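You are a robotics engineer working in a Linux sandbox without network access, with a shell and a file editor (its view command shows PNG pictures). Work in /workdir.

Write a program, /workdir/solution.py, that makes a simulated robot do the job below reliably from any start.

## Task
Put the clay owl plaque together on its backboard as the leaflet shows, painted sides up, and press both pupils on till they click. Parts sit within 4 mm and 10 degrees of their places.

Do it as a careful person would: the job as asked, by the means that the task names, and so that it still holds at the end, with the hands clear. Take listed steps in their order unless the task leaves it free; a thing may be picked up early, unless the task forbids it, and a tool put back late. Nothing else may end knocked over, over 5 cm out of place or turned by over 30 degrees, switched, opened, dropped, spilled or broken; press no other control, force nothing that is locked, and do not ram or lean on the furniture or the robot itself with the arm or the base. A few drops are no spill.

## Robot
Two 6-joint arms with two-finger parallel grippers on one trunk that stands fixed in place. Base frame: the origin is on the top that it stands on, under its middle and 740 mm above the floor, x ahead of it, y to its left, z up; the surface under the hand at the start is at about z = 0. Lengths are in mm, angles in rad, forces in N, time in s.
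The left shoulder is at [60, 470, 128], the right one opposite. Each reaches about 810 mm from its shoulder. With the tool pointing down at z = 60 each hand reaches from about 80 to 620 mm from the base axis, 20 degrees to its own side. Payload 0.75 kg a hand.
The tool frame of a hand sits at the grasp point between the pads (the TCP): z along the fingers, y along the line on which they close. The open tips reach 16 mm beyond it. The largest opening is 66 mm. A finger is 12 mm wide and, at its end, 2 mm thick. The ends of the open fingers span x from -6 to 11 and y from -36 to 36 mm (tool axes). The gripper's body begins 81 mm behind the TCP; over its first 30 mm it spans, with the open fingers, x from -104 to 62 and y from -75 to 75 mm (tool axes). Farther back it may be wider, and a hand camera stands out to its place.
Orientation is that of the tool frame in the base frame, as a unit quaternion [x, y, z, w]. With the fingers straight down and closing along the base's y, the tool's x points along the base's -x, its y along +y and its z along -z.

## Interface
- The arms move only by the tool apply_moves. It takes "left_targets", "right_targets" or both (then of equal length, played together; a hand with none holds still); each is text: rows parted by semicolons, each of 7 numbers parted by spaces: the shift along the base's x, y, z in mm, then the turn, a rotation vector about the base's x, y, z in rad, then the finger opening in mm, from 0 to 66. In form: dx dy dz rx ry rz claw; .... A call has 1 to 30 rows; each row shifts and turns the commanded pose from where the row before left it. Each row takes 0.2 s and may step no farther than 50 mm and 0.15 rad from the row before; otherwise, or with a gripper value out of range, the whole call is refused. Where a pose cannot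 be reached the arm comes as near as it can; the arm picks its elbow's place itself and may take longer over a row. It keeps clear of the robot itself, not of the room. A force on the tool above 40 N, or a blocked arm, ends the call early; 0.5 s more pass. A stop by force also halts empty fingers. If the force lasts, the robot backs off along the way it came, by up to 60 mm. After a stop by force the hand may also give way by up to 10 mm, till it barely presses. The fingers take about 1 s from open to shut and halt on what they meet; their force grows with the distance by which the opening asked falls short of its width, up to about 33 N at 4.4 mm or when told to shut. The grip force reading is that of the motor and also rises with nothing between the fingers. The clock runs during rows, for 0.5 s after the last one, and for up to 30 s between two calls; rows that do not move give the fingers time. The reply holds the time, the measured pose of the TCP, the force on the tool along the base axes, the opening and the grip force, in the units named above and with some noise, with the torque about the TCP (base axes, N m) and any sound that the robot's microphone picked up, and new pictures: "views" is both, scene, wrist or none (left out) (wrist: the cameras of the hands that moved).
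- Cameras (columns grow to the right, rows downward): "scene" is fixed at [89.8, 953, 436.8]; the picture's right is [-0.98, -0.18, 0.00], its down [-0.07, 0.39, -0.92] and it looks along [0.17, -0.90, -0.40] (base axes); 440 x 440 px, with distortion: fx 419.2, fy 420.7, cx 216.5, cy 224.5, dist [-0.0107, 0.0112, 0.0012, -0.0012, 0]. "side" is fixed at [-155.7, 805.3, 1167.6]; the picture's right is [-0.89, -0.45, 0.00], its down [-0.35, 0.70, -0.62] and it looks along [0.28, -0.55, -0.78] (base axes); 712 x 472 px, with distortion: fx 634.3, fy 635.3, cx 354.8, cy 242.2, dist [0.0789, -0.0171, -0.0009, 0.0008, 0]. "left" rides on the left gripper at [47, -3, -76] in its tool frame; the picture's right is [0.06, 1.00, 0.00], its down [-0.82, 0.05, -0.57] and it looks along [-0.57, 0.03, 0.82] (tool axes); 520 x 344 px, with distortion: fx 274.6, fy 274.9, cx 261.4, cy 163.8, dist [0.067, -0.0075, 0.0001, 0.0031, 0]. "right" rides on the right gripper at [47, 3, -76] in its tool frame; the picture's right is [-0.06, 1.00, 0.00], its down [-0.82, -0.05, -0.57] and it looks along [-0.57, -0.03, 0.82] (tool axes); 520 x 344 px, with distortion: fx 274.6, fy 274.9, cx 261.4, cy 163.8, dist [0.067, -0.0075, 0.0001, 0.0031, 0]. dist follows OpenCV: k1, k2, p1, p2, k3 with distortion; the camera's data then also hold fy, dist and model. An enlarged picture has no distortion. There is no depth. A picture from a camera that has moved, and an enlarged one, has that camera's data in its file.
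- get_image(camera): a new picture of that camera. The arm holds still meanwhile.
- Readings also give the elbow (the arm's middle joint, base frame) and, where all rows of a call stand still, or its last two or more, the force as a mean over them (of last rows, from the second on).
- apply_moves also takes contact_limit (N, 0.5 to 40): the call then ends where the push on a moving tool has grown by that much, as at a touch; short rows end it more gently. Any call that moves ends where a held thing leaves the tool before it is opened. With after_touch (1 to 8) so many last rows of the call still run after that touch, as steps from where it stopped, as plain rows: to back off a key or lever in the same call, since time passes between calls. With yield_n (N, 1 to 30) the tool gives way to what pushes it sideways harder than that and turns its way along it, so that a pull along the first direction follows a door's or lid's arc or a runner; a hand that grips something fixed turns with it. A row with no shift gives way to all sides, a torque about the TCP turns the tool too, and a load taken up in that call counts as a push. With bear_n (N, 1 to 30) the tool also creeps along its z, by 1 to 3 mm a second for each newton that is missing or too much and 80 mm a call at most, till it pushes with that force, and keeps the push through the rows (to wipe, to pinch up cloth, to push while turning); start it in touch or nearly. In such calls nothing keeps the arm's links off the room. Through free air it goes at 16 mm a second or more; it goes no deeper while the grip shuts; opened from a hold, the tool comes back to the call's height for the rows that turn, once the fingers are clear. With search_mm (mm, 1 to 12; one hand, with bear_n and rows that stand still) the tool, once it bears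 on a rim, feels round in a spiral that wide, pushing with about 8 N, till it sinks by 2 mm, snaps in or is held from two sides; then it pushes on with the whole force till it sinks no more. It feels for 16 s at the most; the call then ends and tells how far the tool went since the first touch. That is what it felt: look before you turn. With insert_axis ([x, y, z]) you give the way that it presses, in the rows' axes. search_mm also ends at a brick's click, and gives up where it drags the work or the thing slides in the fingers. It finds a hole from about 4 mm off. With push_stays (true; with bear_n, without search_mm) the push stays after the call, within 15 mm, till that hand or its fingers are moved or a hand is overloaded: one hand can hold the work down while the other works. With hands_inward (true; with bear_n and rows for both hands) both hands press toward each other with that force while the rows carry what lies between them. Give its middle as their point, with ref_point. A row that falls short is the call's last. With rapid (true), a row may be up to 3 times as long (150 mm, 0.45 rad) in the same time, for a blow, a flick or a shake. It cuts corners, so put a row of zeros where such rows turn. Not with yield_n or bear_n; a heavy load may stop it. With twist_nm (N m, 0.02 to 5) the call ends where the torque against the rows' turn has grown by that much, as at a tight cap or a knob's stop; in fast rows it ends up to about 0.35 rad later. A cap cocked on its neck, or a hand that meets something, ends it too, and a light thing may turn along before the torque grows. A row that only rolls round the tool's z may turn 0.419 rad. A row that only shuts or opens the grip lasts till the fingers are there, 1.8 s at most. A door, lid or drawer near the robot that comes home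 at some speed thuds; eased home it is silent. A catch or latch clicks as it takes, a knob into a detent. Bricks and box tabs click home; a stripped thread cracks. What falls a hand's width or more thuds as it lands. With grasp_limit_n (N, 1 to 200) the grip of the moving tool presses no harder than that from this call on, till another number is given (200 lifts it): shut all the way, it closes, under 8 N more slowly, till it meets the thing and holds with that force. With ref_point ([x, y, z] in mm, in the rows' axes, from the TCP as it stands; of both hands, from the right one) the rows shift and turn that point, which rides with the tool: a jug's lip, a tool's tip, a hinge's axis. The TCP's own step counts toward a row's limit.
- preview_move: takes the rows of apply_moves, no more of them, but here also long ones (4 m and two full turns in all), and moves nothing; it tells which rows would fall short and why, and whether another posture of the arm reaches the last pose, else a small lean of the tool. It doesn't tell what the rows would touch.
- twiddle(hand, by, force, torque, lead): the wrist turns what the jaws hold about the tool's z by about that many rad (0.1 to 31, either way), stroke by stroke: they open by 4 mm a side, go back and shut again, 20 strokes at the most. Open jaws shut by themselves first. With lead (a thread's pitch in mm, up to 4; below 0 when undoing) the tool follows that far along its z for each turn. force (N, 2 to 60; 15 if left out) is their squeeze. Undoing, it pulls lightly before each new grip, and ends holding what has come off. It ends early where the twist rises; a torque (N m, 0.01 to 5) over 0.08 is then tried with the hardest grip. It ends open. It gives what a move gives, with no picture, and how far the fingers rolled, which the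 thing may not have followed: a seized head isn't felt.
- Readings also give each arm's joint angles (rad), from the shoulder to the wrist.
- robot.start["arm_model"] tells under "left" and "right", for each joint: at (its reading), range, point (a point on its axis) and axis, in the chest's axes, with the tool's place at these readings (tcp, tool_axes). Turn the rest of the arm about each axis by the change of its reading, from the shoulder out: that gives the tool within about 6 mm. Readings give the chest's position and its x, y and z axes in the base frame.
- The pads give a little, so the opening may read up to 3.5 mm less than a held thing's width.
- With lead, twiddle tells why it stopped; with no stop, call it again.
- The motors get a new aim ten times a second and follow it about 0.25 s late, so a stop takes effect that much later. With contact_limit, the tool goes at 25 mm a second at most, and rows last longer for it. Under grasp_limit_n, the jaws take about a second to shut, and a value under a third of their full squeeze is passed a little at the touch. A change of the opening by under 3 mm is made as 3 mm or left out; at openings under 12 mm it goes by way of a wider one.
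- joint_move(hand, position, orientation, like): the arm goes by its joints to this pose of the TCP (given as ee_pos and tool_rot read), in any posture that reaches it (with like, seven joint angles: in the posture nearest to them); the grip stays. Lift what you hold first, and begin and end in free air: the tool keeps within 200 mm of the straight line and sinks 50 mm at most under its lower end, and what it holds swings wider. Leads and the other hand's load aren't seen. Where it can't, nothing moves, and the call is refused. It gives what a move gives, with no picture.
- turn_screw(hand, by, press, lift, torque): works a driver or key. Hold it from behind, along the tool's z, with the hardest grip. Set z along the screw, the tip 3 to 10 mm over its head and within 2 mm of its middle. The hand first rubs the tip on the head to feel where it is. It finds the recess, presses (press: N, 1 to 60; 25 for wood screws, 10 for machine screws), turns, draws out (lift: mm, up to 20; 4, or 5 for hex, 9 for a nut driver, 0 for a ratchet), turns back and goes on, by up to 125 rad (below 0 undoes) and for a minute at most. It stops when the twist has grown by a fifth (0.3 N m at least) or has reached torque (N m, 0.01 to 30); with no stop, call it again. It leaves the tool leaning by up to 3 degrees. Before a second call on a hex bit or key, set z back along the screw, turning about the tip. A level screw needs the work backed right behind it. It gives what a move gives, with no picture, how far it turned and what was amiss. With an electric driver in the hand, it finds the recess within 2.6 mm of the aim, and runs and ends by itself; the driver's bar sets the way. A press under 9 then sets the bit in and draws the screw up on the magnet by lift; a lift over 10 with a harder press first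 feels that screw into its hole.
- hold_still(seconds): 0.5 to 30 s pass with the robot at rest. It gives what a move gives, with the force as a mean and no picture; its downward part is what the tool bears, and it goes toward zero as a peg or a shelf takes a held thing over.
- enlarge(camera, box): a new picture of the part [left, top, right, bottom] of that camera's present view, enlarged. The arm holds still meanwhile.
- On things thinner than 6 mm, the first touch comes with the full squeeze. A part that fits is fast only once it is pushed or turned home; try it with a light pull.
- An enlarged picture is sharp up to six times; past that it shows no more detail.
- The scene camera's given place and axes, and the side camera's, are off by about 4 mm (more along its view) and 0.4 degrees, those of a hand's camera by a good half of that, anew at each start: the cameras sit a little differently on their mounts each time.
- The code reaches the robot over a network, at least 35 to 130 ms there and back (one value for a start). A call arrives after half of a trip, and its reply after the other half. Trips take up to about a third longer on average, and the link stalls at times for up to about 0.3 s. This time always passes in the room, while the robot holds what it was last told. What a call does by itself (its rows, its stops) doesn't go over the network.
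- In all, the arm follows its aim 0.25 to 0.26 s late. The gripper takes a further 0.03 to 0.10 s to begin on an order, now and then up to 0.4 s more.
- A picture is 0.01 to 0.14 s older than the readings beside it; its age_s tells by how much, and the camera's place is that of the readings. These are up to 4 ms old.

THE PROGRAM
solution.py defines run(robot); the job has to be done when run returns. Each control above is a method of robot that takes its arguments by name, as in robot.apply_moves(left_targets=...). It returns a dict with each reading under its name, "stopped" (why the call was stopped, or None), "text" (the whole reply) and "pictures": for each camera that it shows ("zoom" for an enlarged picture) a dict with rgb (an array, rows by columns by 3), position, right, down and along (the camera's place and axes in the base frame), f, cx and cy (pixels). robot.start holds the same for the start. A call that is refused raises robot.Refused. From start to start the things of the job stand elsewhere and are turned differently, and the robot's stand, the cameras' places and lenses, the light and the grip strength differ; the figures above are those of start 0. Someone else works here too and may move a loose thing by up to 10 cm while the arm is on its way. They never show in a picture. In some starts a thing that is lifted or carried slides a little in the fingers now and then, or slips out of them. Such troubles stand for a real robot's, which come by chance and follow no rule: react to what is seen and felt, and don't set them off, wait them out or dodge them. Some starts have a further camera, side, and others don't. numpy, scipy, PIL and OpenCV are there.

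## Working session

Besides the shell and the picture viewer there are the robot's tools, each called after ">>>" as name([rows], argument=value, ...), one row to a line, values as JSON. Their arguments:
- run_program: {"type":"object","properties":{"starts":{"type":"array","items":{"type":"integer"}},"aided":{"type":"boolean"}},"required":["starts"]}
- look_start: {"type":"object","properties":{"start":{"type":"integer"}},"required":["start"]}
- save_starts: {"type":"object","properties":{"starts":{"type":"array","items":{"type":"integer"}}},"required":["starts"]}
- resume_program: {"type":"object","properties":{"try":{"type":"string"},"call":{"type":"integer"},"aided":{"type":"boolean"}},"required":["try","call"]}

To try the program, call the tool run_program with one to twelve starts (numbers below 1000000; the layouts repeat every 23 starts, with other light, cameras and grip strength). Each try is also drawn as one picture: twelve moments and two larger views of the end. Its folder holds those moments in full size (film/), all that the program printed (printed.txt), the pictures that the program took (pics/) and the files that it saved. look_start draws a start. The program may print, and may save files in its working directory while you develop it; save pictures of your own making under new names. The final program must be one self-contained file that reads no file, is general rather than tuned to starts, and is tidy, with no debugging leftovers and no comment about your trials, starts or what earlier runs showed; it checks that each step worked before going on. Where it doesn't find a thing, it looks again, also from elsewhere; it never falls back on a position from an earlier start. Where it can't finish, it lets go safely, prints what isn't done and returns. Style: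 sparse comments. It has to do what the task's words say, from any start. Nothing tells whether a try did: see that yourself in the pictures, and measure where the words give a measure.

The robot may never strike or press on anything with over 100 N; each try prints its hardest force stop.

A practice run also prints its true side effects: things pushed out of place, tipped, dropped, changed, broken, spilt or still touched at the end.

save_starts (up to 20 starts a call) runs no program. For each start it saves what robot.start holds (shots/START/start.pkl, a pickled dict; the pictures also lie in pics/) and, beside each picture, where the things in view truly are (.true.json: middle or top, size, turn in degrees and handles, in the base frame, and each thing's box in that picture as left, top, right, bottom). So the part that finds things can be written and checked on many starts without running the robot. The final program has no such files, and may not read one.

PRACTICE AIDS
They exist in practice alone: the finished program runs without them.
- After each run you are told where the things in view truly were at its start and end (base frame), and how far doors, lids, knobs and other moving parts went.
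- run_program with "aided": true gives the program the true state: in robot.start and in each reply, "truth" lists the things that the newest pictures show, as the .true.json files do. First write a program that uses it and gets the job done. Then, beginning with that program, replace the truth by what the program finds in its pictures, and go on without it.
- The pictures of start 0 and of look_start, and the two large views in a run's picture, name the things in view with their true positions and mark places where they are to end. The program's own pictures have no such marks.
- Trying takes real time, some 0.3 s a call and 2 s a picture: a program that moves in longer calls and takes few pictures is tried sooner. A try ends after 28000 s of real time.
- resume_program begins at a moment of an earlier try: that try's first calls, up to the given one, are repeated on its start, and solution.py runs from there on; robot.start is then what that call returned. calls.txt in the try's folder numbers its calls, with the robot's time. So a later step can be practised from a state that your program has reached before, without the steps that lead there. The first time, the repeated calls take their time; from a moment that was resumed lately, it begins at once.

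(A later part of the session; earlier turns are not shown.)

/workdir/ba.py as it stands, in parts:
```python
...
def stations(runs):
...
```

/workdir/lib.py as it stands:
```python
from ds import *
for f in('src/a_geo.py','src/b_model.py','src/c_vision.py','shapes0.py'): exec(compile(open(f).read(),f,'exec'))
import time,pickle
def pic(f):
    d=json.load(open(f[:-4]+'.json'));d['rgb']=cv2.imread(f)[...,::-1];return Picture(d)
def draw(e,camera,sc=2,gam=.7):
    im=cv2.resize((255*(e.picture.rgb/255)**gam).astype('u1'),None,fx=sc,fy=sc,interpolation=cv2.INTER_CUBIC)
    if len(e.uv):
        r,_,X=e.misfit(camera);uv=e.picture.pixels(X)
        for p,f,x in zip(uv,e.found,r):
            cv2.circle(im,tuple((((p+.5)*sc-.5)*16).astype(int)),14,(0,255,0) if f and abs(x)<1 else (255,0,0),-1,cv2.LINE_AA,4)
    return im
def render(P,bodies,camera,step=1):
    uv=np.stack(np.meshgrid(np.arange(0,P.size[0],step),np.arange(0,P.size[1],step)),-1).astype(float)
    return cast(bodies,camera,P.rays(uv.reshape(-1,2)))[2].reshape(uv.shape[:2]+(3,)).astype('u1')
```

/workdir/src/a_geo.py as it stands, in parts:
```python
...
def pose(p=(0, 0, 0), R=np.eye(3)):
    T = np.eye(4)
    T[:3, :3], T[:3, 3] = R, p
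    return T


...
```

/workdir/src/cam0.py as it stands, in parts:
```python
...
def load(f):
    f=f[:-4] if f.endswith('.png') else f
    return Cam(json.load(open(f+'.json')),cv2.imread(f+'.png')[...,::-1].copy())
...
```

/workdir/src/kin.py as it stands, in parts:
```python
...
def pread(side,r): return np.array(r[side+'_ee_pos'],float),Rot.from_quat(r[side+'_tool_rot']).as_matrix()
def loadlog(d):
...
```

```bash
cd /workdir && cat ba.py src/kin.py src/k0.py src/dev.py src/th.py src/t.py
```

```text
from lib import *
import scipy.sparse as sp, scipy.sparse.linalg as spl, os
FR=Model(finger_parts());FL=Model([(c*(1,-1,1),a,b) for c,a,b in finger_parts()])
def fingers(L,w): return [Body(FR,L@pose((0,w/2,0)),carried=True,measured=False),Body(FL,L@pose((0,-w/2,0)),carried=True,measured=False)]
def stations(runs):
    S=[]
    for d in runs:
        for n,name,kw,r,g in views(d)[1:]:
            if 'zoom' in g:
                if kw['camera'] in('left','right'):
                    side=kw['camera'];tool=pose(*pread(side,r));P=pic(g['zoom'])
                    S.append(dict(S[-1],files=[g['zoom']],zoom=True,n=n,tool=tool,lens=inv(tool)@P.T))
            else:
                for side in g:
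                    if side in('left','right'):
                        tool=pose(*pread(side,r));P=pic(g[side])
                        S.append(dict(run=d,n=n,side=side,files=[g[side]],tool=tool,lens=inv(tool)@P.T,w=r[side+'_grip_width'],q=qread(side,r),T=tool))
    return S
def from_truth(t,M):
    m=M[t['name']];return flat(*t['centre'][:2],t['yaw']*DEG)@pose(-m.middle*(1,1,0))
if __name__=='__main__':
    P=dict(P0);P.update(B_y=30,B_ey=86,B_by=-97,B_te=49)
    S=stations(['runs/005_start0','runs/006_start0','runs/007_start0']);truth=loadlog('runs/006_start0')[0][3]['truth']
    M={k:Model(v) for k,v in build(P).items()}
    names=[t['name'] for t in truth]+['foot','foot','pupil','pupil']
    T=[from_truth(t,M) for t in truth]+[flat(354,-289,135*DEG),flat(425,-195,100*DEG),flat(458,-326),flat(165,-112)]
    if os.path.exists('ba.pkl'):
        Pp,T,TS=pickle.load(open('ba.pkl','rb'));P.update(Pp)
        pass
    for a in sys.argv[2:]: k,v=a.split('=');P[k]=float(v)
    for s in S: s['pics']=[pic(f) for f in s['files']]
    keys=list(P);nb=len(T)
    for it,reach in enumerate(eval(sys.argv[1])):
        parts=build(P);M={k:Model(v) for k,v in parts.items()}
        dV={k:[] for k in M}
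        for j,key in enumerate(keys):
            Q=dict(P);Q[key]+=1e-4
            for k,v in build(Q).items():
                c=np.vstack([x[0] for x in v])
                if c.shape==M[k].corners.shape and abs(c-M[k].corners).max()>1e-9: dV[k].append((j,(c-M[k].corners)/1e-4))
        Js=[];rs=[];N=6*len(S)+3*nb+len(keys)+2;stat=np.zeros((nb,2));allr=[]
        for si,s in enumerate(S):
            B=[Body(M[n],t,spread(.3,.01,.01,.3) if i<16 else spread(4 if reach>6 else .3,.01,.01,5)) for i,(n,t) in enumerate(zip(names,T))]+fingers(inv(s['lens']),s['w'])
            if it in(0,3):
                for b in B: b.sigma=None
                if s.get('zoom'):
                    w=S[si-1];eye=Body(None,w['T']@inv(w['tool'])@s['tool'],spread(1,1,.3,.3))
                else: eye=Body(None,s['tool'],spread(5,5,3,2))
                fit(s['pics'][:1],eye,B,sweep=24,lens=s['lens'],reaches=(8,5,3));s['T']=eye.T
                for b,t in zip(B,T): b.T=t
            cam=s['T']@s['lens'];s['sup']=[]
            for pi,p in enumerate(s['pics']):
                z=p.f[0]/274.6;pi=int(bool(s.get('zoom')))
                e=Edges(p,B,cam,most=500);e.search(reach*min(z,2))
                if not len(e.uv): continue
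                r,g,X=e.misfit(cam);g=g@cam[:3,:3].T;W=apply(cam,X);wd=max(reach/5,.4)*z**.5
                w=e.found/(1+(r/wd)**2)/wd*(1 if pi else .7);J=np.zeros((len(r),N));s['sup'].append(np.mean(e.found&(abs(r)<1)))
                J[:,6*si:6*si+6]=-np.c_[g,np.cross(W-s['T'][:3,3],g)]
                J[:,-2+(pi>0)]=np.sign(e.contrast[:,0])*np.minimum(abs(e.contrast[:,0]),.5)
                r=r+J[:,-2+(pi>0)]*0
                for bi in np.unique(e.body):
                    k=e.body==bi;o=6*len(S)+3*bi;m=M[names[bi]]
                    stat[bi]+=k.sum(),(e.found&(abs(r)<1))[k].sum()
                    J[k,o:o+2]=g[k,:2];J[k,o+2]=np.cross(W[k]-T[bi][:3,3],g[k])[:,2]
                    gl=g[k]@T[bi][:3,:3];en=m.ends[e.sample[k]];al=m.along[e.sample[k]]
                    for j,D in dV[names[bi]]: J[k,6*len(S)+3*nb+j]=np.sum(gl*(D[en[:,0]]*(1-al)+D[en[:,1]]*al),1)
                Js.append(sp.csr_matrix(J*w[:,None]));rs.append(r*w);allr.append(r[e.found])
                if it==len(eval(sys.argv[1]))-1: cv2.imwrite(f'tmp/ba_{si:03d}_{pi}.png',draw(e,cam,1.5)[...,::-1])
        J=sp.vstack(Js);r=np.concatenate(rs);H=(J.T@J).toarray();b=-J.T@r
        for si,s in enumerate(S):
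            k=spread(5,5,3,3)**-2;H[range(6*si,6*si+6),range(6*si,6*si+6)]+=k;b[6*si:6*si+6]+=k*between(s['T'],s['tool'])
            if s.get('zoom'):
                w=S[si-1];k=spread(.7,.7,.15,.15)**-2;d=between(s['T'],w['T']@inv(w['tool'])@s['tool'])
                for u,su in((si,1),(si-1,-1)):
                    b[6*u:6*u+6]+=su*k*d
                    for v,sv in((si,1),(si-1,-1)): H[range(6*u,6*u+6),range(6*v,6*v+6)]+=su*sv*k
        for bi in range(nb):
            o=6*len(S)+3*bi;k=np.array([.05,.05,.05*DEG])**-2 if bi<16 else np.array([5,5,.3])**-2.
            H[range(o,o+3),range(o,o+3)]+=k
            if bi<16: b[o:o+3]+=k*between(T[bi],from_truth(truth[bi],M))[[0,1,5]]
        o=6*len(S)+3*nb;H[range(o,N),range(o,N)]+=4
        x=np.linalg.solve(H,b)
        for si,s in enumerate(S): s['T']=nudged(s['T'],x[6*si:6*si+6])
        for bi in range(nb): v=x[6*len(S)+3*bi:][:3];T[bi]=nudged(T[bi],np.array([v[0],v[1],0,0,0,v[2]]))
        for j,key in enumerate(keys): P[key]+=x[o+j]
        print(it,reach,'med',np.median(abs(np.concatenate(allr))).round(3),'bias',x[-2:],'sup',(stat[:,1]/stat[:,0]).round(2),flush=True)
    pickle.dump((P,T,[s['T'] for s in S]),open('ba.pkl','wb'))
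    print(' '.join(f'{k}={v:.2f}' for k,v in P.items()))
    print('weak',[(i,np.round(s['sup'],2).tolist()) for i,s in enumerate(S) if min(s['sup'])<.7])
    for t,x in zip(truth,T): m=M[t['name']];print(t['name'],np.ptp(m.corners,axis=0),t['size'],between(from_truth(t,M),x)[[0,1,5]]*[1,1,57.3])
import numpy as np
from scipy.spatial.transform import Rotation as Rot
UPPER, BEND, FORE, WRIST = 305.9, 0.1974, 300.0, 199.7
def rv(v): return Rot.from_rotvec(v).as_matrix()
def lg(R): return Rot.from_matrix(R).as_rotvec()
def rz(a):
    c,s=np.cos(a),np.sin(a); return np.array([[c,-s,0],[s,c,0],[0,0,1.]])
def ry(a):
    c,s=np.cos(a),np.sin(a); return np.array([[c,0,s],[0,1.,0],[-s,0,c]])
SH={'left':np.array([60,470,128.]),'right':np.array([60,-470,128.])}
def fk(side,q):
    A=rz(q[0]); F=A@ry(q[1]+q[2]); R=F@rz(q[3])@ry(q[4])@rz(q[5])
    return SH[side]+UPPER*(A@ry(q[1]+BEND))[:,2]+FORE*F[:,2]+WRIST*R[:,2],R
def ik(side,p,R):
    w=p-WRIST*R[:,2]-SH[side]; d=np.linalg.norm(w); az=np.arctan2(w[1],w[0])
    lean=np.arctan2(np.hypot(w[0],w[1]),w[2])
    a=lean-np.arccos(np.clip((UPPER**2+d*d-FORE**2)/(2*UPPER*d),-1,1))
    b=lean+np.arccos(np.clip((FORE**2+d*d-UPPER**2)/(2*FORE*d),-1,1))
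    M=(rz(az)@ry(b)).T@R
    return np.array([az,a-BEND,b-a+BEND,np.arctan2(M[1,2],M[0,2]),np.arccos(np.clip(M[2,2],-1,1)),np.arctan2(M[2,1],-M[2,0])])
def jac(side,q):
    p,R=fk(side,q);J=np.zeros((6,6))
    for j in range(6):
        e=np.zeros(6);e[j]=1e-5;p2,R2=fk(side,q+e);J[:3,j]=(p2-p)/1e-5;J[3:,j]=lg(R2@R.T)/1e-5
    return J
def qread(side,r):
    q=np.array(r[side+'_joint angles'])[[0,1,3,4,5,6]]
    return q*(np.array([-1,1,1,-1,1,-1]) if side=='left' else 1)
def pread(side,r): return np.array(r[side+'_ee_pos'],float),Rot.from_quat(r[side+'_tool_rot']).as_matrix()
def loadlog(d):
    import pickle
    out=[]
    with open(d+'/log.pkl','rb') as f:
        while True:
            try: out.append(pickle.load(f))
            except Exception: break
    return out
import numpy as np
from scipy.spatial.transform import Rotation as Rot
def rv(v): return Rot.from_rotvec(v).as_matrix()
def lg(R): return Rot.from_matrix(R).as_rotvec()
DOWN=np.diag([-1.,1,-1])
def ori(yaw,tilt=0):
    # yaw: where the camera looks (tool -x); tilt>0: fingers lean to where it looks
    return rv([0,0,yaw])@rv([0,-tilt,0])@DOWN
class Hand:
    def __init__(s,robot,side):
        s.r=robot;s.side=side;s.last=robot.start
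        s.cp,s.cR=s.pose();s.g=66
    def pose(s):
        return np.array(s.last[s.side+'_ee_pos'],float),Rot.from_quat(s.last[s.side+'_tool_rot']).as_matrix()
    def rows(s,rows,**kw):
        txt=';'.join(' '.join('%.6f'%x for x in r) for r in rows)
        s.last=s.r.apply_moves(**{s.side+'_targets':txt},**kw); return s.last
    def go(s,p,R=None,g=None,step=40,still=0,**kw):
        R=s.cR if R is None else R
        if g is not None: s.g=g
        d=np.array(p,float)-s.cp;w=lg(R@s.cR.T)
        n=int(max(1,np.ceil(np.linalg.norm(d)/step),np.ceil(np.linalg.norm(w)/.14)))
        r=s.rows([[*(d/n),*(w/n),s.g]]*n+[[0]*6+[s.g]]*still,**kw)
        s.cp=np.array(p,float);s.cR=R
        q,Q=s.pose()
        print(s.side,'t',r['time'],'cmd',s.cp.round(1),'err',(q-s.cp).round(1),np.degrees(lg(Q@R.T)).round(1),'F',r[s.side+'_contact_force'],r['stopped'],[l for l in r['text'].split('\n') if 'reach' in l])
        return r
import pickle, time as _time
class Logged:
    """development wrapper: records every call"""
    def __init__(s, robot):
        s._r=robot; s.start=robot.start; s.Refused=robot.Refused; s.n=0
        s.f=open('log.pkl','wb'); s._dump('start',{},robot.start)
    def _dump(s,name,kw,r):
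        d={k:v for k,v in r.items() if k!='pictures'}
        d['pictures']={c:{k:v for k,v in p.items() if k!='rgb'} for c,p in (r.get('pictures') or {}).items()}
        pickle.dump((s.n,name,kw,d,_time.time()),s.f); s.f.flush()
    def __getattr__(s,name):
        fn=getattr(s._r,name)
        def call(**kw):
            s.n+=1
            r=fn(**kw); s._dump(name,kw,r); return r
        return call
import time,os
CAMP={'left':np.array([47,-3,-76.]),'right':np.array([47,3,-76.])}
LIM=np.array([[-3.0,3.0],[-1.7,1.2],[0.55,3.0],[-3,3],[0.15,2.12],[-2.98,2.98]])
BODY=np.array([[x,y,z] for x in(-135,62) for y in(-75,75) for z in(-81,-180)]+[[0,36,16],[0,-36,16]],float)
def ok(side,p,R):
    q=ik(side,p,R)
    if np.any(q<LIM[:,0]) or np.any(q>LIM[:,1]): return False
    P=p+BODY@R.T
    if P[:,2].min()<65 or P[:,1].min()<-570: return False
    if np.any((P[:,0]>550+0.5*P[:,2])&(abs(P[:,1])<300)): return False
    if np.hypot(p[0],p[1])<170 or np.hypot(*(p-SH[side])[:2])<200: return False
    return True
def jgo(H,p,R,**kw):
    a=ik(H.side,H.cp,H.cR);b=ik(H.side,p,R)
    n=int(np.ceil(max(np.abs(b-a).max()/0.1,np.linalg.norm(p-H.cp)/30,1)))
    rows=[];z0=H.cp[2]
    for i in range(1,n+1):
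        x,X=fk(H.side,a+(b-a)*i/n); x[2]=max(x[2],min(z0,p[2]))
        if i==n: x,X=p,R
        d=x-H.cp;w=lg(X@H.cR.T);m=int(max(1,np.ceil(np.linalg.norm(d)/48),np.ceil(np.linalg.norm(w)/.148)))
        rows+=[[*(d/m),*(w/m),H.g]]*m;H.cp,H.cR=x,X
    while len(rows)>30: H.rows(rows[:30]);rows=rows[30:]
    return H.rows(rows,**kw)
def run(robot):
    robot=Logged(robot)
    H={s:Hand(robot,s) for s in SH}
    for h in H.values(): h.cR=DOWN
    def zoomon(cam,d,X,half):
        c=Cam(d);uv=c.proj(X);w=half*c.f[0]/((X-c.p)@c.R[:,2]);h,wd=d['rgb'].shape[:2];hh=w*h/wd
        u=np.clip(uv[0],w,wd-w);v=np.clip(uv[1],hh,h-hh)
        return robot.enlarge(camera=cam,box=[int(u-w),int(v-hh),int(u+w),int(v+hh)])
import time,os
CAMP={'left':np.array([47,-3,-76.]),'right':np.array([47,3,-76.])}
LIM=np.array([[-3.0,3.0],[-1.7,1.2],[0.55,3.0],[-3,3],[0.15,2.12],[-2.98,2.98]])
BODY=np.array([[x,y,z] for x in(-135,62) for y in(-75,75) for z in(-81,-180)]+[[0,36,16],[0,-36,16]],float)
def ok(side,p,R):
    q=ik(side,p,R)
    if np.any(q<LIM[:,0]) or np.any(q>LIM[:,1]): return False
    P=p+BODY@R.T
    if P[:,2].min()<65 or P[:,1].min()<-570: return False
    if np.any((P[:,0]>550+0.5*P[:,2])&(abs(P[:,1])<300)): return False
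    if np.hypot(p[0],p[1])<170 or np.hypot(*(p-SH[side])[:2])<200: return False
    return True
def jgo(H,p,R,**kw):
    a=ik(H.side,H.cp,H.cR);b=ik(H.side,p,R)
    n=int(np.ceil(max(np.abs(b-a).max()/0.1,np.linalg.norm(p-H.cp)/30,1)))
    rows=[];z0=H.cp[2]
    for i in range(1,n+1):
        x,X=fk(H.side,a+(b-a)*i/n); x[2]=max(x[2],min(z0,p[2]))
        if i==n: x,X=p,R
        d=x-H.cp;w=lg(X@H.cR.T);m=int(max(1,np.ceil(np.linalg.norm(d)/48),np.ceil(np.linalg.norm(w)/.148)))
        rows+=[[*(d/m),*(w/m),H.g]]*m;H.cp,H.cR=x,X
    while len(rows)>30: H.rows(rows[:30]);rows=rows[30:]
    return H.rows(rows,**kw)
def run(robot):
    robot=Logged(robot)
    H={s:Hand(robot,s) for s in SH}
    for h in H.values(): h.cR=DOWN
    def zoomon(cam,d,X,half):
        c=Cam(d);uv=c.proj(X);w=half*c.f[0]/((X-c.p)@c.R[:,2]);h,wd=d['rgb'].shape[:2];hh=w*h/wd
        u=np.clip(uv[0],w,wd-w);v=np.clip(uv[1],hh,h-hh)
        return robot.enlarge(camera=cam,box=[int(u-w),int(v-hh),int(u+w),int(v+hh)])

    jgo(H['right'],np.array([300,-400,200.]),ori(0))
    for side,p,yaw in(('left',[300,90,95.],-.6),('right',[290,-20,90.],.6)):
        h=H[side]
        if side=='right': jgo(H['left'],np.array([300,400,200.]),ori(0))
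        jgo(h,np.array(p),ori(yaw))
        for g in(66,50,35,20,0):
            h.g=g;r=h.rows([[0]*6+[g]]*5,views='wrist');print(side,g,r[side+'_grip_width'],r[side+'_grasp_force'])
            robot.enlarge(camera=side,box=[140,60,380,220])
        h.g=66;h.rows([[0]*6+[66]])
    h=H['right']
    for X,D in(([160,-115,7.],130),([134,-59,7.],130)):
      for yaw,tilt in((1.4,.3),(2.0,.5)):
        R=ori(yaw,tilt);X=np.array(X)
        p=X-(D+30)*(R@np.array([-.45,0,.893]))-R@CAMP['right']
        if p[2]<45: p[2]=45
        jgo(h,h.cp*[1,1,0]+[0,0,110],h.cR);jgo(h,p*[1,1,0]+[0,0,110],R)
        r=jgo(h,p,R,views='wrist');zoomon('right',r['pictures']['right'],X,45)
    jgo(h,h.cp*[1,1,0]+[0,0,130],h.cR)
    for X in([400,0,30.],[445,30,30.],[275,0,15.]):
        X=np.array(X);R=ori(.9,.35);p=X-170*(R@np.array([-.45,0,.893]))-R@CAMP['right'];p[2]=max(p[2],75)
        r=jgo(h,p,R,views='wrist');zoomon('right',r['pictures']['right'],X,55)
```

```bash
cd /workdir && python3 - <<'E'
s=open('ba.py').read()
s=s.replace("""side=kw['camera'];tool=pose(*pread(side,r));P=pic(g['zoom'])
                    S.append(dict(S[-1],files=[g['zoom']],zoom=True,n=n,tool=tool,lens=inv(tool)@P.T))""","""P=pic(g['zoom'])
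                    S.append(dict(S[-1],files=[g['zoom']],zoom=True,n=n,tool=P.T@inv(S[-1]['lens'])))""")
open('ba.py','w').write(s)
E
cp ba.pkl ba1.pkl; time python3 ba.py "[5,4,4,4,3,3,2.5,2,2,2]" g_tr=1.5 g_c=3 B_h=12 B_w=97 B_l=132 B_te=51
```

```text
0 5 med 0.174 bias [-0.46 -0.36] sup [0.75 0.99 0.93 0.8  0.94 0.93 0.9  0.95 0.93 0.79 0.95 0.79 0.98 0.77 0.74 0.81 0.78 0.78 0.67 0.74]
1 4 med 0.167 bias [-0.43 -0.37] sup [0.82 0.99 0.93 0.8  0.94 0.94 0.89 0.96 0.93 0.82 0.96 0.78 0.98 0.77 0.74 0.82 0.78 0.78 0.85 0.9 ]
2 4 med 0.16 bias [-0.43 -0.37] sup [0.83 0.99 0.93 0.8  0.94 0.94 0.89 0.96 0.93 0.82 0.96 0.78 0.98 0.77 0.75 0.81 0.78 0.78 0.87 0.92]
3 4 med 0.14 bias [-0.43 -0.37] sup [0.85 0.99 0.94 0.8  0.94 0.94 0.9  0.97 0.93 0.81 0.96 0.78 0.99 0.77 0.75 0.81 0.78 0.78 0.85 0.9 ]
4 3 med 0.154 bias [-0.41 -0.36] sup [0.85 0.99 0.93 0.8  0.94 0.94 0.9  0.97 0.94 0.81 0.96 0.78 0.98 0.77 0.76 0.81 0.78 0.78 0.88 0.91]
5 3 med 0.15 bias [-0.42 -0.37] sup [0.85 0.99 0.94 0.79 0.94 0.94 0.89 0.97 0.94 0.81 0.96 0.78 0.98 0.77 0.76 0.8  0.79 0.77 0.88 0.91]
6 2.5 med 0.149 bias [-0.4  -0.36] sup [0.85 0.99 0.93 0.79 0.94 0.94 0.89 0.96 0.94 0.81 0.96 0.78 0.98 0.77 0.75 0.8  0.79 0.78 0.88 0.91]
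7 2 med 0.145 bias [-0.36 -0.34] sup [0.85 0.99 0.94 0.8  0.94 0.94 0.89 0.96 0.93 0.81 0.95 0.78 0.98 0.76 0.72 0.8  0.78 0.75 0.88 0.91]
8 2 med 0.142 bias [-0.36 -0.34] sup [0.85 0.99 0.94 0.8  0.94 0.94 0.89 0.96 0.93 0.81 0.95 0.78 0.98 0.76 0.72 0.8  0.77 0.76 0.88 0.91]
9 2 med 0.141 bias [-0.36 -0.34] sup [0.85 0.99 0.94 0.8  0.94 0.94 0.89 0.96 0.93 0.81 0.95 0.78 0.98 0.76 0.72 0.8  0.77 0.76 0.88 0.91]
hr=3.58 hs=9.50 hr2=2.97 w_top=21.54 w_in=19.98 w_out=20.09 w_R=20.12 w_r=2.17 w_sr=6.85 w_l1=88.22 w_l2=58.20 w_l3=30.26 w_d1=5.75 w_d2=12.98 b_w=28.04 b_w3=28.02 b_top=21.53 b_r=2.20 b_sr=9.64 b_l1=107.09 b_l2=69.16 b_l3=31.06 b_d=3.01 eye=23.99 h_top=27.65 h_bot=30.55 h_bx=39.28 h_br=22.89 h_ex=64.81 h_ey=38.98 h_er=2.61 h_cx=37.87 h_sx=60.54 h_sy=-11.96 f_R=25.03 f_tip=30.07 f_tr=2.22 f_kx=11.88 f_ky=16.02 f_top=9.58 f_p1=12.01 f_p2=22.00 f_pt=19.11 sp_r=2.54 sp_tr=1.24 sp_c=2.38 br=57.91 r_x0=-74.15 r_y0=-3.19 r_r0=13.08 r_x1=-34.28 r_y1=-5.84 r_r1=13.09 r_x2=33.04 r_y2=-4.27 r_r2=13.06 r_x3=81.60 r_y3=-0.93 r_r3=13.02 l_x=-68.01 l_y=12.90 l_a=2.15 m_x=77.41 m_y=16.31 m_a=0.94 l_l=12.94 l_w=6.50 l_h=9.36 r_p1=13.92 r_p2=22.16 r_py=-1.10 r_pt=16.59 t_w=12.54 t_top=6.54 t_r=4.14 t_bot=4.94 t_x=8.20 t_y=7.02 t_l=9.05 t_ww=4.48 t_m=7.03 t_h=6.01 k_top=9.69 k_tr=1.69 k_x1=6.31 k_y1=-0.59 k_x2=4.50 k_y2=-10.64 k_bot=17.39 k_h=12.96 e_R=14.92 e_c=0.50 p_R=8.48 p_h=8.42 p_r1=7.29 p_h1=9.88 p_r2=2.51 p_h2=12.51 B_w=96.50 B_l=131.51 B_r=25.63 B_h=13.23 B_x=51.95 B_y=23.66 B_ey=79.15 B_by=-102.74 B_t1=43.26 B_t2=43.28 B_te=51.25 B_tb=23.55 g_r=3.00 g_tr=1.62 g_c=2.17Traceback (most recent call last):
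  File "/workdir/ba.py", line 89, in <module>
    print('weak',[(i,np.round(s['sup'],2).tolist()) for i,s in enumerate(S) if min(s['sup'])<.7])
                                                                               ~~~^^^^^^^^^^
ValueError: min() iterable argument is empty

real	1m28.135s
user	1m30.845s
sys	0m1.211s
```

```bash
cd /workdir && python3 - <<'E'
from ba import *
S=stations(['runs/005_start0','runs/006_start0','runs/007_start0'])
for i,s in enumerate(S): print(i,s['files'][0],s.get('zoom'),s['tool'][:3,3].round(0))
E
cat mont.py; ls tmp | head -150 | tr '\n' ' '
```

```text
0 runs/005_start0/pics/002_left.png None [280.  51. 157.]
1 runs/005_start0/pics/003_left.png None [346.  54. 113.]
2 runs/005_start0/pics/005_zoom.png True [346.  54. 113.]
3 runs/005_start0/pics/006_zoom.png True [346.  54. 113.]
4 runs/005_start0/pics/036_left.png None [200.  52. 113.]
5 runs/005_start0/pics/038_left.png None [258. 142.  96.]
6 runs/005_start0/pics/039_left.png None [396. 202. 103.]
7 runs/005_start0/pics/040_left.png None [418. 340. 106.]
8 runs/005_start0/pics/042_left.png None [320. 352. 114.]
9 runs/005_start0/pics/043_left.png None [200. 302. 107.]
10 runs/005_start0/pics/044_left.png None [230. 380. 107.]
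11 runs/005_start0/pics/046_left.png None [359. 283. 115.]
12 runs/005_start0/pics/047_left.png None [476. 282. 114.]
13 runs/005_start0/pics/050_right.png None [ 456. -251.  103.]
14 runs/005_start0/pics/051_right.png None [ 399. -133.   92.]
15 runs/005_start0/pics/052_right.png None [ 338. -240.   87.]
16 runs/005_start0/pics/054_right.png None [ 229. -127.  104.]
17 runs/005_start0/pics/055_right.png None [ 198. -230.   93.]
18 runs/005_start0/pics/056_right.png None [ 229. -307.   95.]
19 runs/005_start0/pics/058_right.png None [ 134. -115.   85.]
20 runs/005_start0/pics/059_right.png None [136. -45.  94.]
21 runs/005_start0/pics/060_right.png None [ 175. -289.   95.]
22 runs/006_start0/pics/009_left.png None [388.  66. 172.]
23 runs/006_start0/pics/010_left.png None [406.  59. 138.]
24 runs/006_start0/pics/011_zoom.png True [406.  59. 138.]
25 runs/006_start0/pics/012_left.png None [283.  58. 117.]
26 runs/006_start0/pics/013_zoom.png True [283.  59. 116.]
27 runs/006_start0/pics/014_left.png None [271. 203. 120.]
28 runs/006_start0/pics/016_zoom.png True [271. 203. 120.]
29 runs/006_start0/pics/017_left.png None [463. 238. 124.]
30 runs/006_start0/pics/018_zoom.png True [464. 238. 124.]
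31 runs/006_start0/pics/019_left.png None [235. 309. 126.]
32 runs/006_start0/pics/020_zoom.png True [234. 310. 126.]
33 runs/006_start0/pics/021_left.png None [489. 354. 124.]
34 runs/006_start0/pics/023_zoom.png True [490. 354. 123.]
35 runs/006_start0/pics/024_left.png None [382. 376. 171.]
36 runs/006_start0/pics/025_zoom.png True [381. 376. 171.]
37 runs/006_start0/pics/026_left.png None [268. 488. 108.]
38 runs/006_start0/pics/027_zoom.png True [267. 489. 108.]
39 runs/006_start0/pics/028_left.png None [344.  88. 168.]
40 runs/006_start0/pics/030_left.png None [380.  74. 136.]
41 runs/006_start0/pics/031_zoom.png True [380.  74. 136.]
42 runs/006_start0/pics/032_left.png None [269.  63. 115.]
43 runs/006_start0/pics/033_zoom.png True [269.  63. 115.]
44 runs/006_start0/pics/034_left.png None [256. 207. 120.]
45 runs/006_start0/pics/035_zoom.png True [255. 208. 120.]
46 runs/006_start0/pics/036_left.png None [448. 243. 124.]
47 runs/006_start0/pics/038_zoom.png True [449. 243. 124.]
48 runs/006_start0/pics/039_left.png None [220. 314. 126.]
49 runs/006_start0/pics/040_zoom.png True [220. 314. 126.]
50 runs/006_start0/pics/041_left.png None [477. 358. 124.]
51 runs/006_start0/pics/043_zoom.png True [478. 358. 124.]
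52 runs/006_start0/pics/044_left.png None [354. 381. 171.]
53 runs/006_start0/pics/045_zoom.png True [353. 381. 171.]
54 runs/006_start0/pics/046_left.png None [357.  45. 172.]
55 runs/006_start0/pics/048_left.png None [387.  50. 138.]
56 runs/006_start0/pics/049_zoom.png True [387.  49. 137.]
57 runs/006_start0/pics/050_left.png None [265.  48. 117.]
58 runs/006_start0/pics/051_zoom.png True [265.  49. 117.]
59 runs/006_start0/pics/052_left.png None [252. 193. 121.]
60 runs/006_start0/pics/053_zoom.png True [252. 194. 121.]
61 runs/006_start0/pics/054_left.png None [444. 227. 125.]
62 runs/006_start0/pics/056_zoom.png True [444. 227. 125.]
63 runs/006_start0/pics/057_left.png None [216. 299. 127.]
64 runs/006_start0/pics/058_zoom.png True [215. 299. 127.]
65 runs/006_start0/pics/059_left.png None [472. 343. 125.]
66 runs/006_start0/pics/061_zoom.png True [472. 343. 125.]
67 runs/006_start0/pics/062_left.png None [351. 356. 171.]
68 runs/006_start0/pics/063_zoom.png True [350. 356. 171.]
69 runs/006_start0/pics/066_left.png None [382.  41. 172.]
70 runs/006_start0/pics/067_left.png None [280.  44. 116.]
71 runs/006_start0/pics/068_zoom.png True [278.  45. 116.]
72 runs/006_start0/pics/069_left.png None [266. 189. 121.]
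73 runs/006_start0/pics/071_zoom.png True [266. 190. 121.]
74 runs/006_start0/pics/074_left.png None [460. 225. 124.]
75 runs/006_start0/pics/076_zoom.png True [460. 225. 124.]
76 runs/006_start0/pics/077_left.png None [492. 337. 114.]
77 runs/006_start0/pics/078_zoom.png True [492. 338. 114.]
78 runs/006_start0/pics/079_left.png None [378. 349. 172.]
79 runs/006_start0/pics/080_zoom.png True [377. 350. 171.]
80 runs/006_start0/pics/081_left.png None [265. 399. 108.]
81 runs/006_start0/pics/082_zoom.png True [264. 400. 107.]
82 runs/006_start0/pics/085_right.png None [ 466. -323.  123.]
83 runs/006_start0/pics/086_zoom.png True [ 466. -323.  123.]
84 runs/006_start0/pics/087_right.png None [ 368. -258.  118.]
85 runs/006_start0/pics/089_zoom.png True [ 368. -257.  118.]
86 runs/006_start0/pics/090_right.png None [ 520. -240.  122.]
87 runs/006_start0/pics/091_zoom.png True [ 520. -239.  122.]
88 runs/006_start0/pics/094_right.png None [ 238. -220.  122.]
89 runs/006_start0/pics/095_zoom.png True [ 238. -220.  122.]
90 runs/006_start0/pics/098_right.png None [ 446. -170.  122.]
91 runs/006_start0/pics/099_zoom.png True [ 447. -170.  122.]
92 runs/006_start0/pics/102_right.png None [ 289. -113.  115.]
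93 runs/006_start0/pics/103_zoom.png True [ 289. -114.  115.]
94 runs/006_start0/pics/104_right.png None [ 167. -104.  118.]
95 runs/006_start0/pics/106_zoom.png True [ 167. -104.  118.]
96 runs/006_start0/pics/107_right.png None [175. -17. 103.]
97 runs/006_start0/pics/108_zoom.png True [175. -17. 103.]
98 runs/006_start0/pics/109_right.png None [163.  45. 114.]
99 runs/006_start0/pics/110_zoom.png True [164.  45. 114.]
100 runs/006_start0/pics/113_right.png None [ 456. -324.  112.]
101 runs/006_start0/pics/114_zoom.png True [ 455. -324.  111.]
102 runs/006_start0/pics/115_right.png None [ 261. -303.  123.]
103 runs/006_start0/pics/116_zoom.png True [ 260. -302.  123.]
104 runs/006_start0/pics/117_right.png None [ 348. -262.  124.]
105 runs/006_start0/pics/118_zoom.png True [ 348. -261.  124.]
106 runs/006_start0/pics/119_right.png None [ 484. -224.  113.]
107 runs/006_start0/pics/120_zoom.png True [ 485. -223.  114.]
108 runs/006_start0/pics/121_right.png None [ 226. -225.  121.]
109 runs/006_start0/pics/123_zoom.png True [ 225. -225.  121.]
110 runs/006_start0/pics/124_right.png None [ 431. -173.  122.]
111 runs/006_start0/pics/125_zoom.png True [ 432. -173.  122.]
112 runs/006_start0/pics/126_right.png None [ 276. -119.  113.]
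113 runs/006_start0/pics/127_zoom.png True [ 275. -119.  113.]
114 runs/006_start0/pics/128_right.png None [ 441. -117.  121.]
115 runs/006_start0/pics/129_zoom.png True [ 442. -117.  121.]
116 runs/006_start0/pics/130_right.png None [ 153. -110.  118.]
117 runs/006_start0/pics/131_zoom.png True [ 152. -111.  118.]
118 runs/006_start0/pics/133_right.png None [ 455. -339.  123.]
119 runs/006_start0/pics/134_zoom.png True [ 455. -339.  123.]
120 runs/006_start0/pics/135_right.png None [ 266. -318.  123.]
121 runs/006_start0/pics/136_zoom.png True [ 265. -318.  123.]
122 runs/006_start0/pics/137_right.png None [ 352. -277.  124.]
123 runs/006_start0/pics/138_zoom.png True [ 353. -277.  124.]
124 runs/006_start0/pics/139_right.png None [ 486. -282.  114.]
125 runs/006_start0/pics/141_zoom.png True [ 487. -282.  114.]
126 runs/006_start0/pics/142_right.png None [ 230. -238.  120.]
127 runs/006_start0/pics/143_zoom.png True [ 229. -239.  120.]
128 runs/006_start0/pics/144_right.png None [ 436. -189.  122.]
129 runs/006_start0/pics/145_zoom.png True [ 436. -189.  122.]
130 runs/006_start0/pics/146_right.png None [ 280. -133.  113.]
131 runs/006_start0/pics/147_zoom.png True [ 279. -133.  113.]
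132 runs/006_start0/pics/148_right.png None [ 435. -143.  119.]
133 runs/006_start0/pics/149_zoom.png True [ 436. -143.  119.]
134 runs/006_start0/pics/150_right.png None [ 158. -125.  117.]
135 runs/006_start0/pics/152_zoom.png True [ 157. -125.  116.]
136 runs/006_start0/pics/153_right.png None [ 471. -334.  121.]
137 runs/006_start0/pics/154_zoom.png True [ 471. -335.  121.]
138 runs/006_start0/pics/155_right.png None [ 280. -310.  123.]
139 runs/006_start0/pics/156_zoom.png True [ 279. -310.  123.]
140 runs/006_start0/pics/157_right.png None [ 367. -273.  124.]
141 runs/006_start0/pics/158_zoom.png True [ 368. -273.  124.]
142 runs/006_start0/pics/159_right.png None [ 524. -254.  121.]
143 runs/006_start0/pics/160_zoom.png True [ 525. -254.  121.]
144 runs/006_start0/pics/161_right.png None [ 244. -236.  120.]
145 runs/006_start0/pics/163_zoom.png True [ 244. -236.  120.]
146 runs/006_start0/pics/164_right.png None [ 450. -185.  121.]
147 runs/006_start0/pics/165_zoom.png True [ 451. -185.  121.]
148 runs/006_start0/pics/166_right.png None [ 295. -129.  113.]
149 runs/006_start0/pics/167_zoom.png True [ 294. -130.  113.]
150 runs/006_start0/pics/168_right.png None [ 460. -127.  121.]
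151 runs/006_start0/pics/169_zoom.png True [ 461. -127.  121.]
152 runs/006_start0/pics/170_right.png None [ 171. -122.  116.]
153 runs/006_start0/pics/171_zoom.png True [ 170. -121.  116.]
154 runs/006_start0/pics/172_right.png None [154. -83. 121.]
155 runs/006_start0/pics/173_zoom.png True [154. -83. 121.]
156 runs/006_start0/pics/174_right.png None [180. -31. 104.]
157 runs/006_start0/pics/175_zoom.png True [180. -30. 104.]
158 runs/007_start0/pics/003_left.png None [299.  93.  87.]
159 runs/007_start0/pics/005_zoom.png True [299.  93.  87.]
160 runs/007_start0/pics/006_left.png None [299.  93.  88.]
161 runs/007_start0/pics/007_zoom.png True [299.  93.  88.]
162 runs/007_start0/pics/008_left.png None [299.  93.  88.]
163 runs/007_start0/pics/009_zoom.png True [299.  93.  89.]
164 runs/007_start0/pics/010_left.png None [299.  93.  89.]
165 runs/007_start0/pics/012_zoom.png True [299.  93.  89.]
166 runs/007_start0/pics/013_left.png None [299.  93.  89.]
167 runs/007_start0/pics/014_zoom.png True [299.  93.  89.]
168 runs/007_start0/pics/019_right.png None [289. -24.  92.]
169 runs/007_start0/pics/021_zoom.png True [289. -24.  92.]
170 runs/007_start0/pics/022_right.png None [290. -23.  92.]
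171 runs/007_start0/pics/023_zoom.png True [290. -23.  92.]
172 runs/007_start0/pics/024_right.png None [290. -23.  92.]
173 runs/007_start0/pics/025_zoom.png True [290. -23.  92.]
174 runs/007_start0/pics/026_right.png None [290. -22.  92.]
175 runs/007_start0/pics/028_zoom.png True [290. -22.  92.]
176 runs/007_start0/pics/029_right.png None [290. -22.  91.]
177 runs/007_start0/pics/030_zoom.png True [290. -22.  91.]
178 runs/007_start0/pics/035_right.png None [ 156. -159.   73.]
179 runs/007_start0/pics/036_zoom.png True [ 156. -159.   73.]
180 runs/007_start0/pics/040_right.png None [ 184. -163.   64.]
181 runs/007_start0/pics/041_zoom.png True [ 184. -163.   63.]
182 runs/007_start0/pics/045_right.png None [ 130. -104.   74.]
183 runs/007_start0/pics/046_zoom.png True [ 130. -104.   73.]
184 runs/007_start0/pics/050_right.png None [ 158. -108.   63.]
185 runs/007_start0/pics/051_zoom.png True [ 158. -108.   62.]
186 runs/007_start0/pics/053_right.png None [363. -48.  91.]
187 runs/007_start0/pics/055_zoom.png True [363. -47.  91.]
188 runs/007_start0/pics/056_right.png None [409. -17.  91.]
189 runs/007_start0/pics/057_zoom.png True [409. -16.  91.]
190 runs/007_start0/pics/058_right.png None [245. -46.  67.]
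191 runs/007_start0/pics/059_zoom.png True [244. -47.  67.]
import sys, numpy as np
from PIL import Image, ImageDraw
def mont(files,out,cols=3,rot=0,scale=1.0,label=True):
    ims=[(Image.open(f).convert('RGB') if isinstance(f,str) else Image.fromarray(f)) for f in files]
    if rot: ims=[i.rotate(rot,expand=True) for i in ims]
    if scale!=1: ims=[i.resize((int(i.width*scale),int(i.height*scale)),Image.LANCZOS) for i in ims]
    w=max(i.width for i in ims);h=max(i.height for i in ims)
    rows=(len(ims)+cols-1)//cols
    M=Image.new('RGB',(w*cols,h*rows))
    for k,i in enumerate(ims):
        M.paste(i,((k%cols)*w,(k//cols)*h))
        if label and isinstance(files[k],str): ImageDraw.Draw(M).text(((k%cols)*w+3,(k//cols)*h+2),files[k].split('/')[-1][:-4],fill=(255,0,255))
    M.save(out)
if __name__=='__main__':
    mont(sys.argv[5:],sys.argv[1],int(sys.argv[2]),int(sys.argv[3]),float(sys.argv[4]))
a.png b.png ba_000_0.png ba_001_0.png ba_002_1.png ba_003_1.png ba_004_0.png ba_005_0.png ba_006_0.png ba_007_0.png ba_008_0.png ba_009_0.png ba_010_0.png ba_011_0.png ba_012_0.png ba_013_0.png ba_014_0.png ba_015_0.png ba_016_0.png ba_017_0.png ba_018_0.png ba_019_0.png ba_020_0.png ba_021_0.png ba_022_0.png ba_023_0.png ba_024_1.png ba_025_0.png ba_026_1.png ba_027_0.png ba_028_1.png ba_029_0.png ba_030_1.png ba_031_0.png ba_032_1.png ba_033_0.png ba_034_1.png ba_035_0.png ba_036_1.png ba_037_0.png ba_038_1.png ba_039_0.png ba_040_0.png ba_041_1.png ba_042_0.png ba_043_1.png ba_044_0.png ba_045_1.png ba_046_0.png ba_047_1.png ba_048_0.png ba_049_1.png ba_050_0.png ba_051_1.png ba_052_0.png ba_053_1.png ba_054_0.png ba_055_0.png ba_056_1.png ba_057_0.png ba_058_1.png ba_059_0.png ba_060_1.png ba_061_0.png ba_062_1.png ba_063_0.png ba_064_1.png ba_065_0.png ba_066_1.png ba_067_0.png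 ba_068_1.png ba_069_0.png ba_070_0.png ba_071_1.png ba_072_0.png ba_073_1.png ba_074_0.png ba_075_1.png ba_076_0.png ba_077_1.png ba_078_0.png ba_079_1.png ba_080_0.png ba_081_1.png ba_082_0.png ba_083_1.png ba_084_0.png ba_085_1.png ba_086_0.png ba_087_1.png ba_088_0.png ba_089_1.png ba_090_0.png ba_091_1.png ba_092_0.png ba_093_1.png ba_094_0.png ba_095_1.png ba_096_0.png ba_097_1.png ba_098_0.png ba_099_1.png ba_100_0.png ba_101_1.png ba_102_0.png ba_103_1.png ba_104_0.png ba_105_1.png ba_106_0.png ba_107_1.png ba_108_0.png ba_109_1.png ba_110_0.png ba_111_1.png ba_112_0.png ba_113_1.png ba_114_0.png ba_115_1.png ba_116_0.png ba_117_1.png ba_118_0.png ba_119_1.png ba_120_0.png ba_121_1.png ba_122_0.png ba_123_1.png ba_124_0.png ba_125_1.png ba_126_0.png ba_127_1.png ba_128_0.png ba_129_1.png ba_130_0.png ba_131_1.png ba_132_0.png ba_133_1.png ba_134_0.png ba_135_1.png ba_136_0.png ba_137_1.png ba_138_0.png ba_139_1.png ba_140_0.png ba_141_1.png ba_142_0.png ba_143_1.png ba_144_0.png ba_145_1.png ba_146_0.png ba_147_1.png 
```

```bash
cd /workdir && python3 mont.py tmp/a.png 2 0 1 tmp/ba_002_1.png tmp/ba_187_1.png tmp/ba_191_1.png tmp/ba_038_1.png tmp/ba_082_0.png tmp/ba_179_1.png
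```

```text
(no output)
```

View /workdir/tmp/a.png

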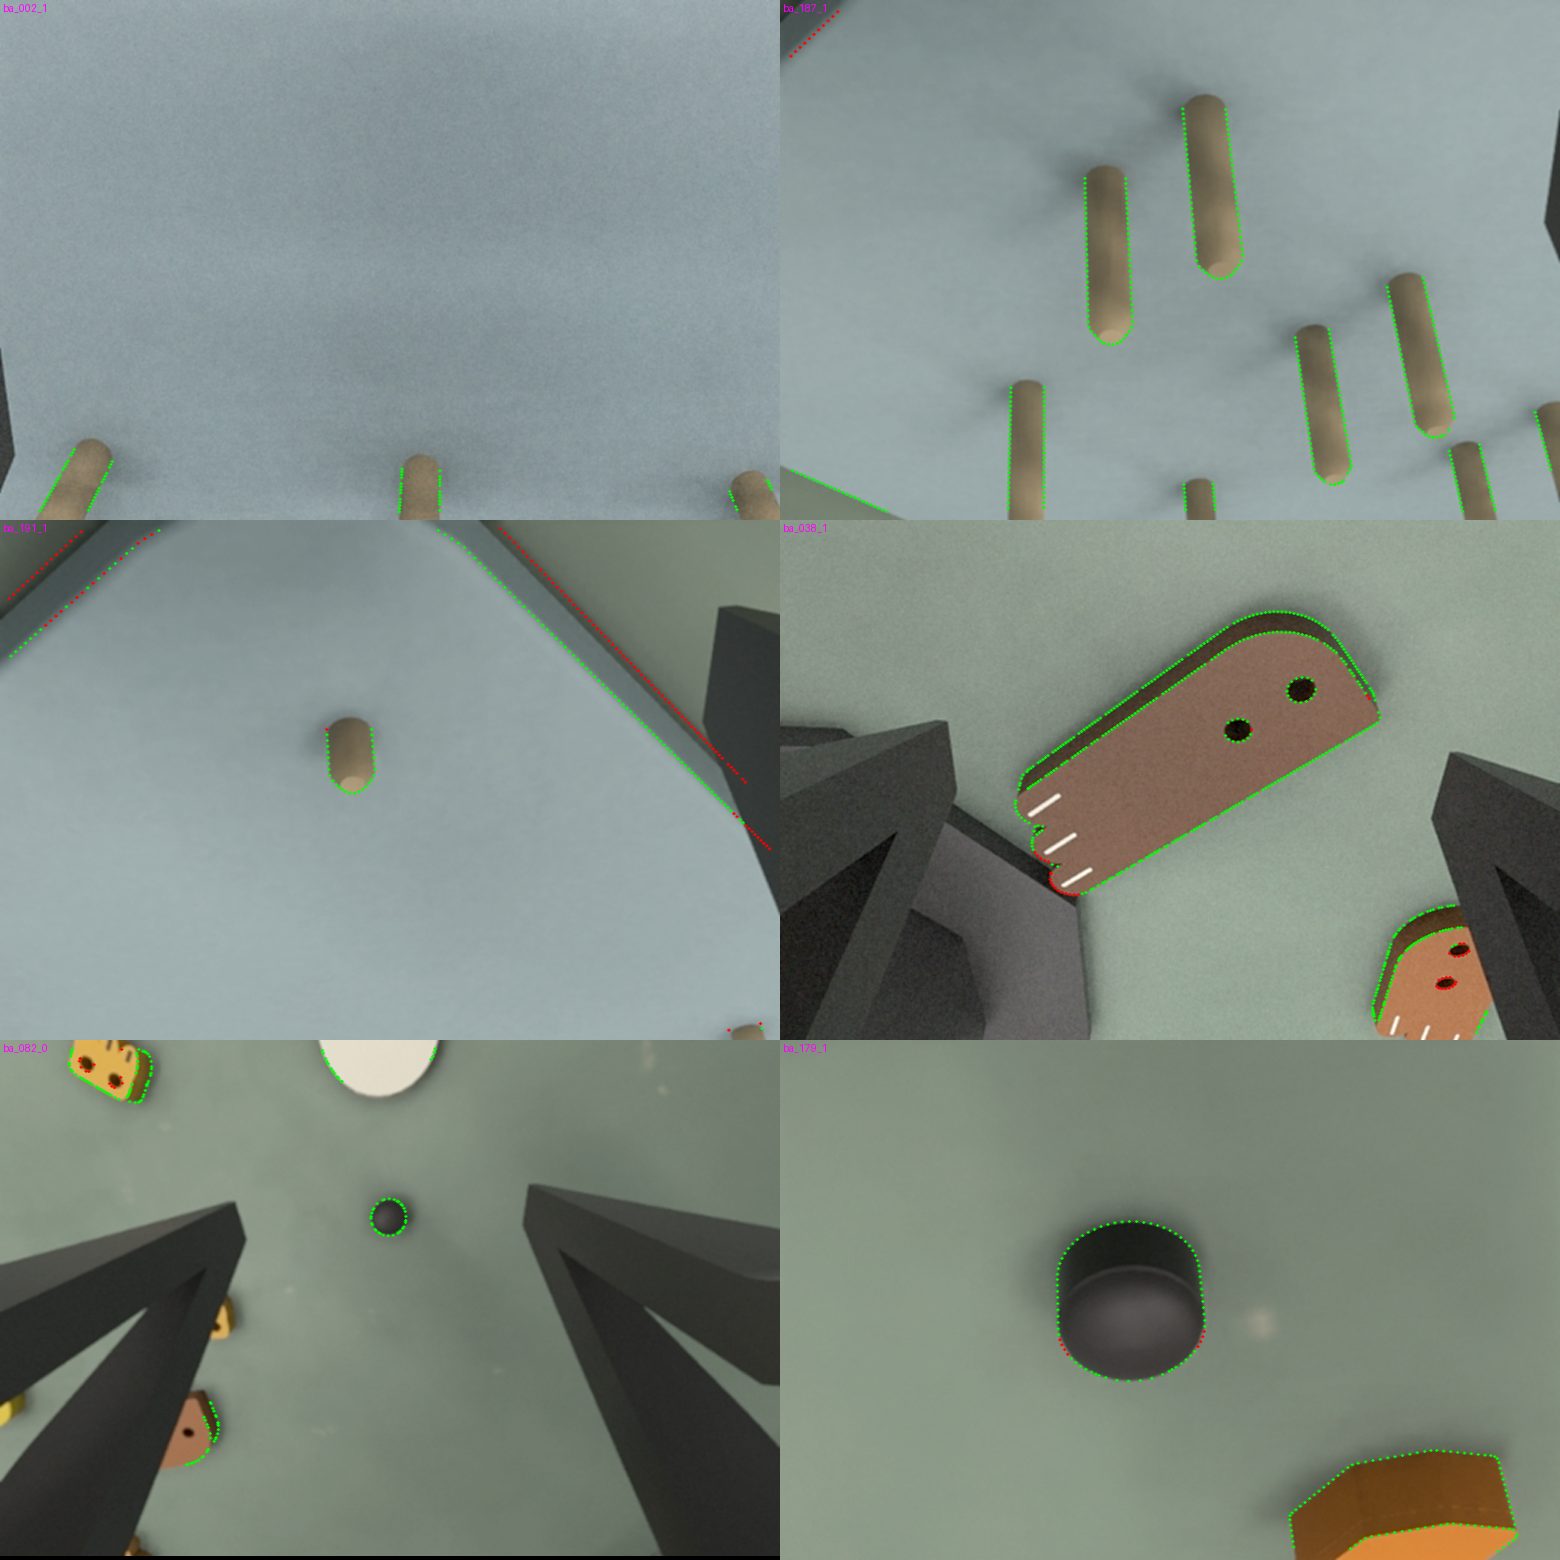

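```bash
cd /workdir && python3 - <<'E'
from ba import *
P,T,TS=pickle.load(open('ba.pkl','rb'))
truth=loadlog('runs/006_start0')[0][3]['truth']
for i,t in enumerate(truth): print(i,t['name'],t['centre'],t['size'],t['yaw'])
E
python3 mont.py tmp/a.png 2 0 1 tmp/ba_032_1.png tmp/ba_053_1.png tmp/ba_085_1.png tmp/ba_087_1.png tmp/ba_091_1.png tmp/ba_089_1.png
```

```text
0 plaque backboard [372.0, 52.0, 26.0] [194.0, 264.0, 51.0] -90.0
1 long breast piece [262.0, 199.0, 5.0] [56.0, 129.0, 10.0] -94.0
2 medium breast piece [458.0, 232.0, 5.0] [56.0, 91.0, 10.0] -99.0
3 short breast piece [455.0, -121.0, 5.0] [55.0, 52.0, 10.0] 162.0
4 long left wing [220.0, 446.0, 5.0] [40.0, 110.0, 10.0] -95.0
5 medium left wing [224.0, 303.0, 5.0] [40.0, 80.0, 10.0] -42.0
6 short left wing [55.0, 83.0, 5.0] [40.0, 51.0, 10.0] -17.0
7 long right wing [283.0, -122.0, 5.0] [40.0, 110.0, 10.0] -80.0
8 medium right wing [269.0, -306.0, 5.0] [40.0, 80.0, 10.0] -125.0
9 short right wing [176.0, -344.0, 5.0] [40.0, 52.0, 10.0] 36.0
10 owl head [486.0, 348.0, 5.0] [134.0, 72.0, 10.0] -7.0
11 owl face [519.0, -248.0, 10.0] [97.0, 57.0, 19.0] 86.0
12 owl beak [134.0, -59.0, 7.0] [16.0, 30.0, 13.0] -81.0
13 eye ring [233.0, -229.0, 5.0] [30.0, 30.0, 10.0] 101.0
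14 eye ring [136.0, 18.0, 5.0] [30.0, 30.0, 10.0] -76.0
15 clay branch [362.0, 364.0, 10.0] [182.0, 46.0, 19.0] -89.0
```

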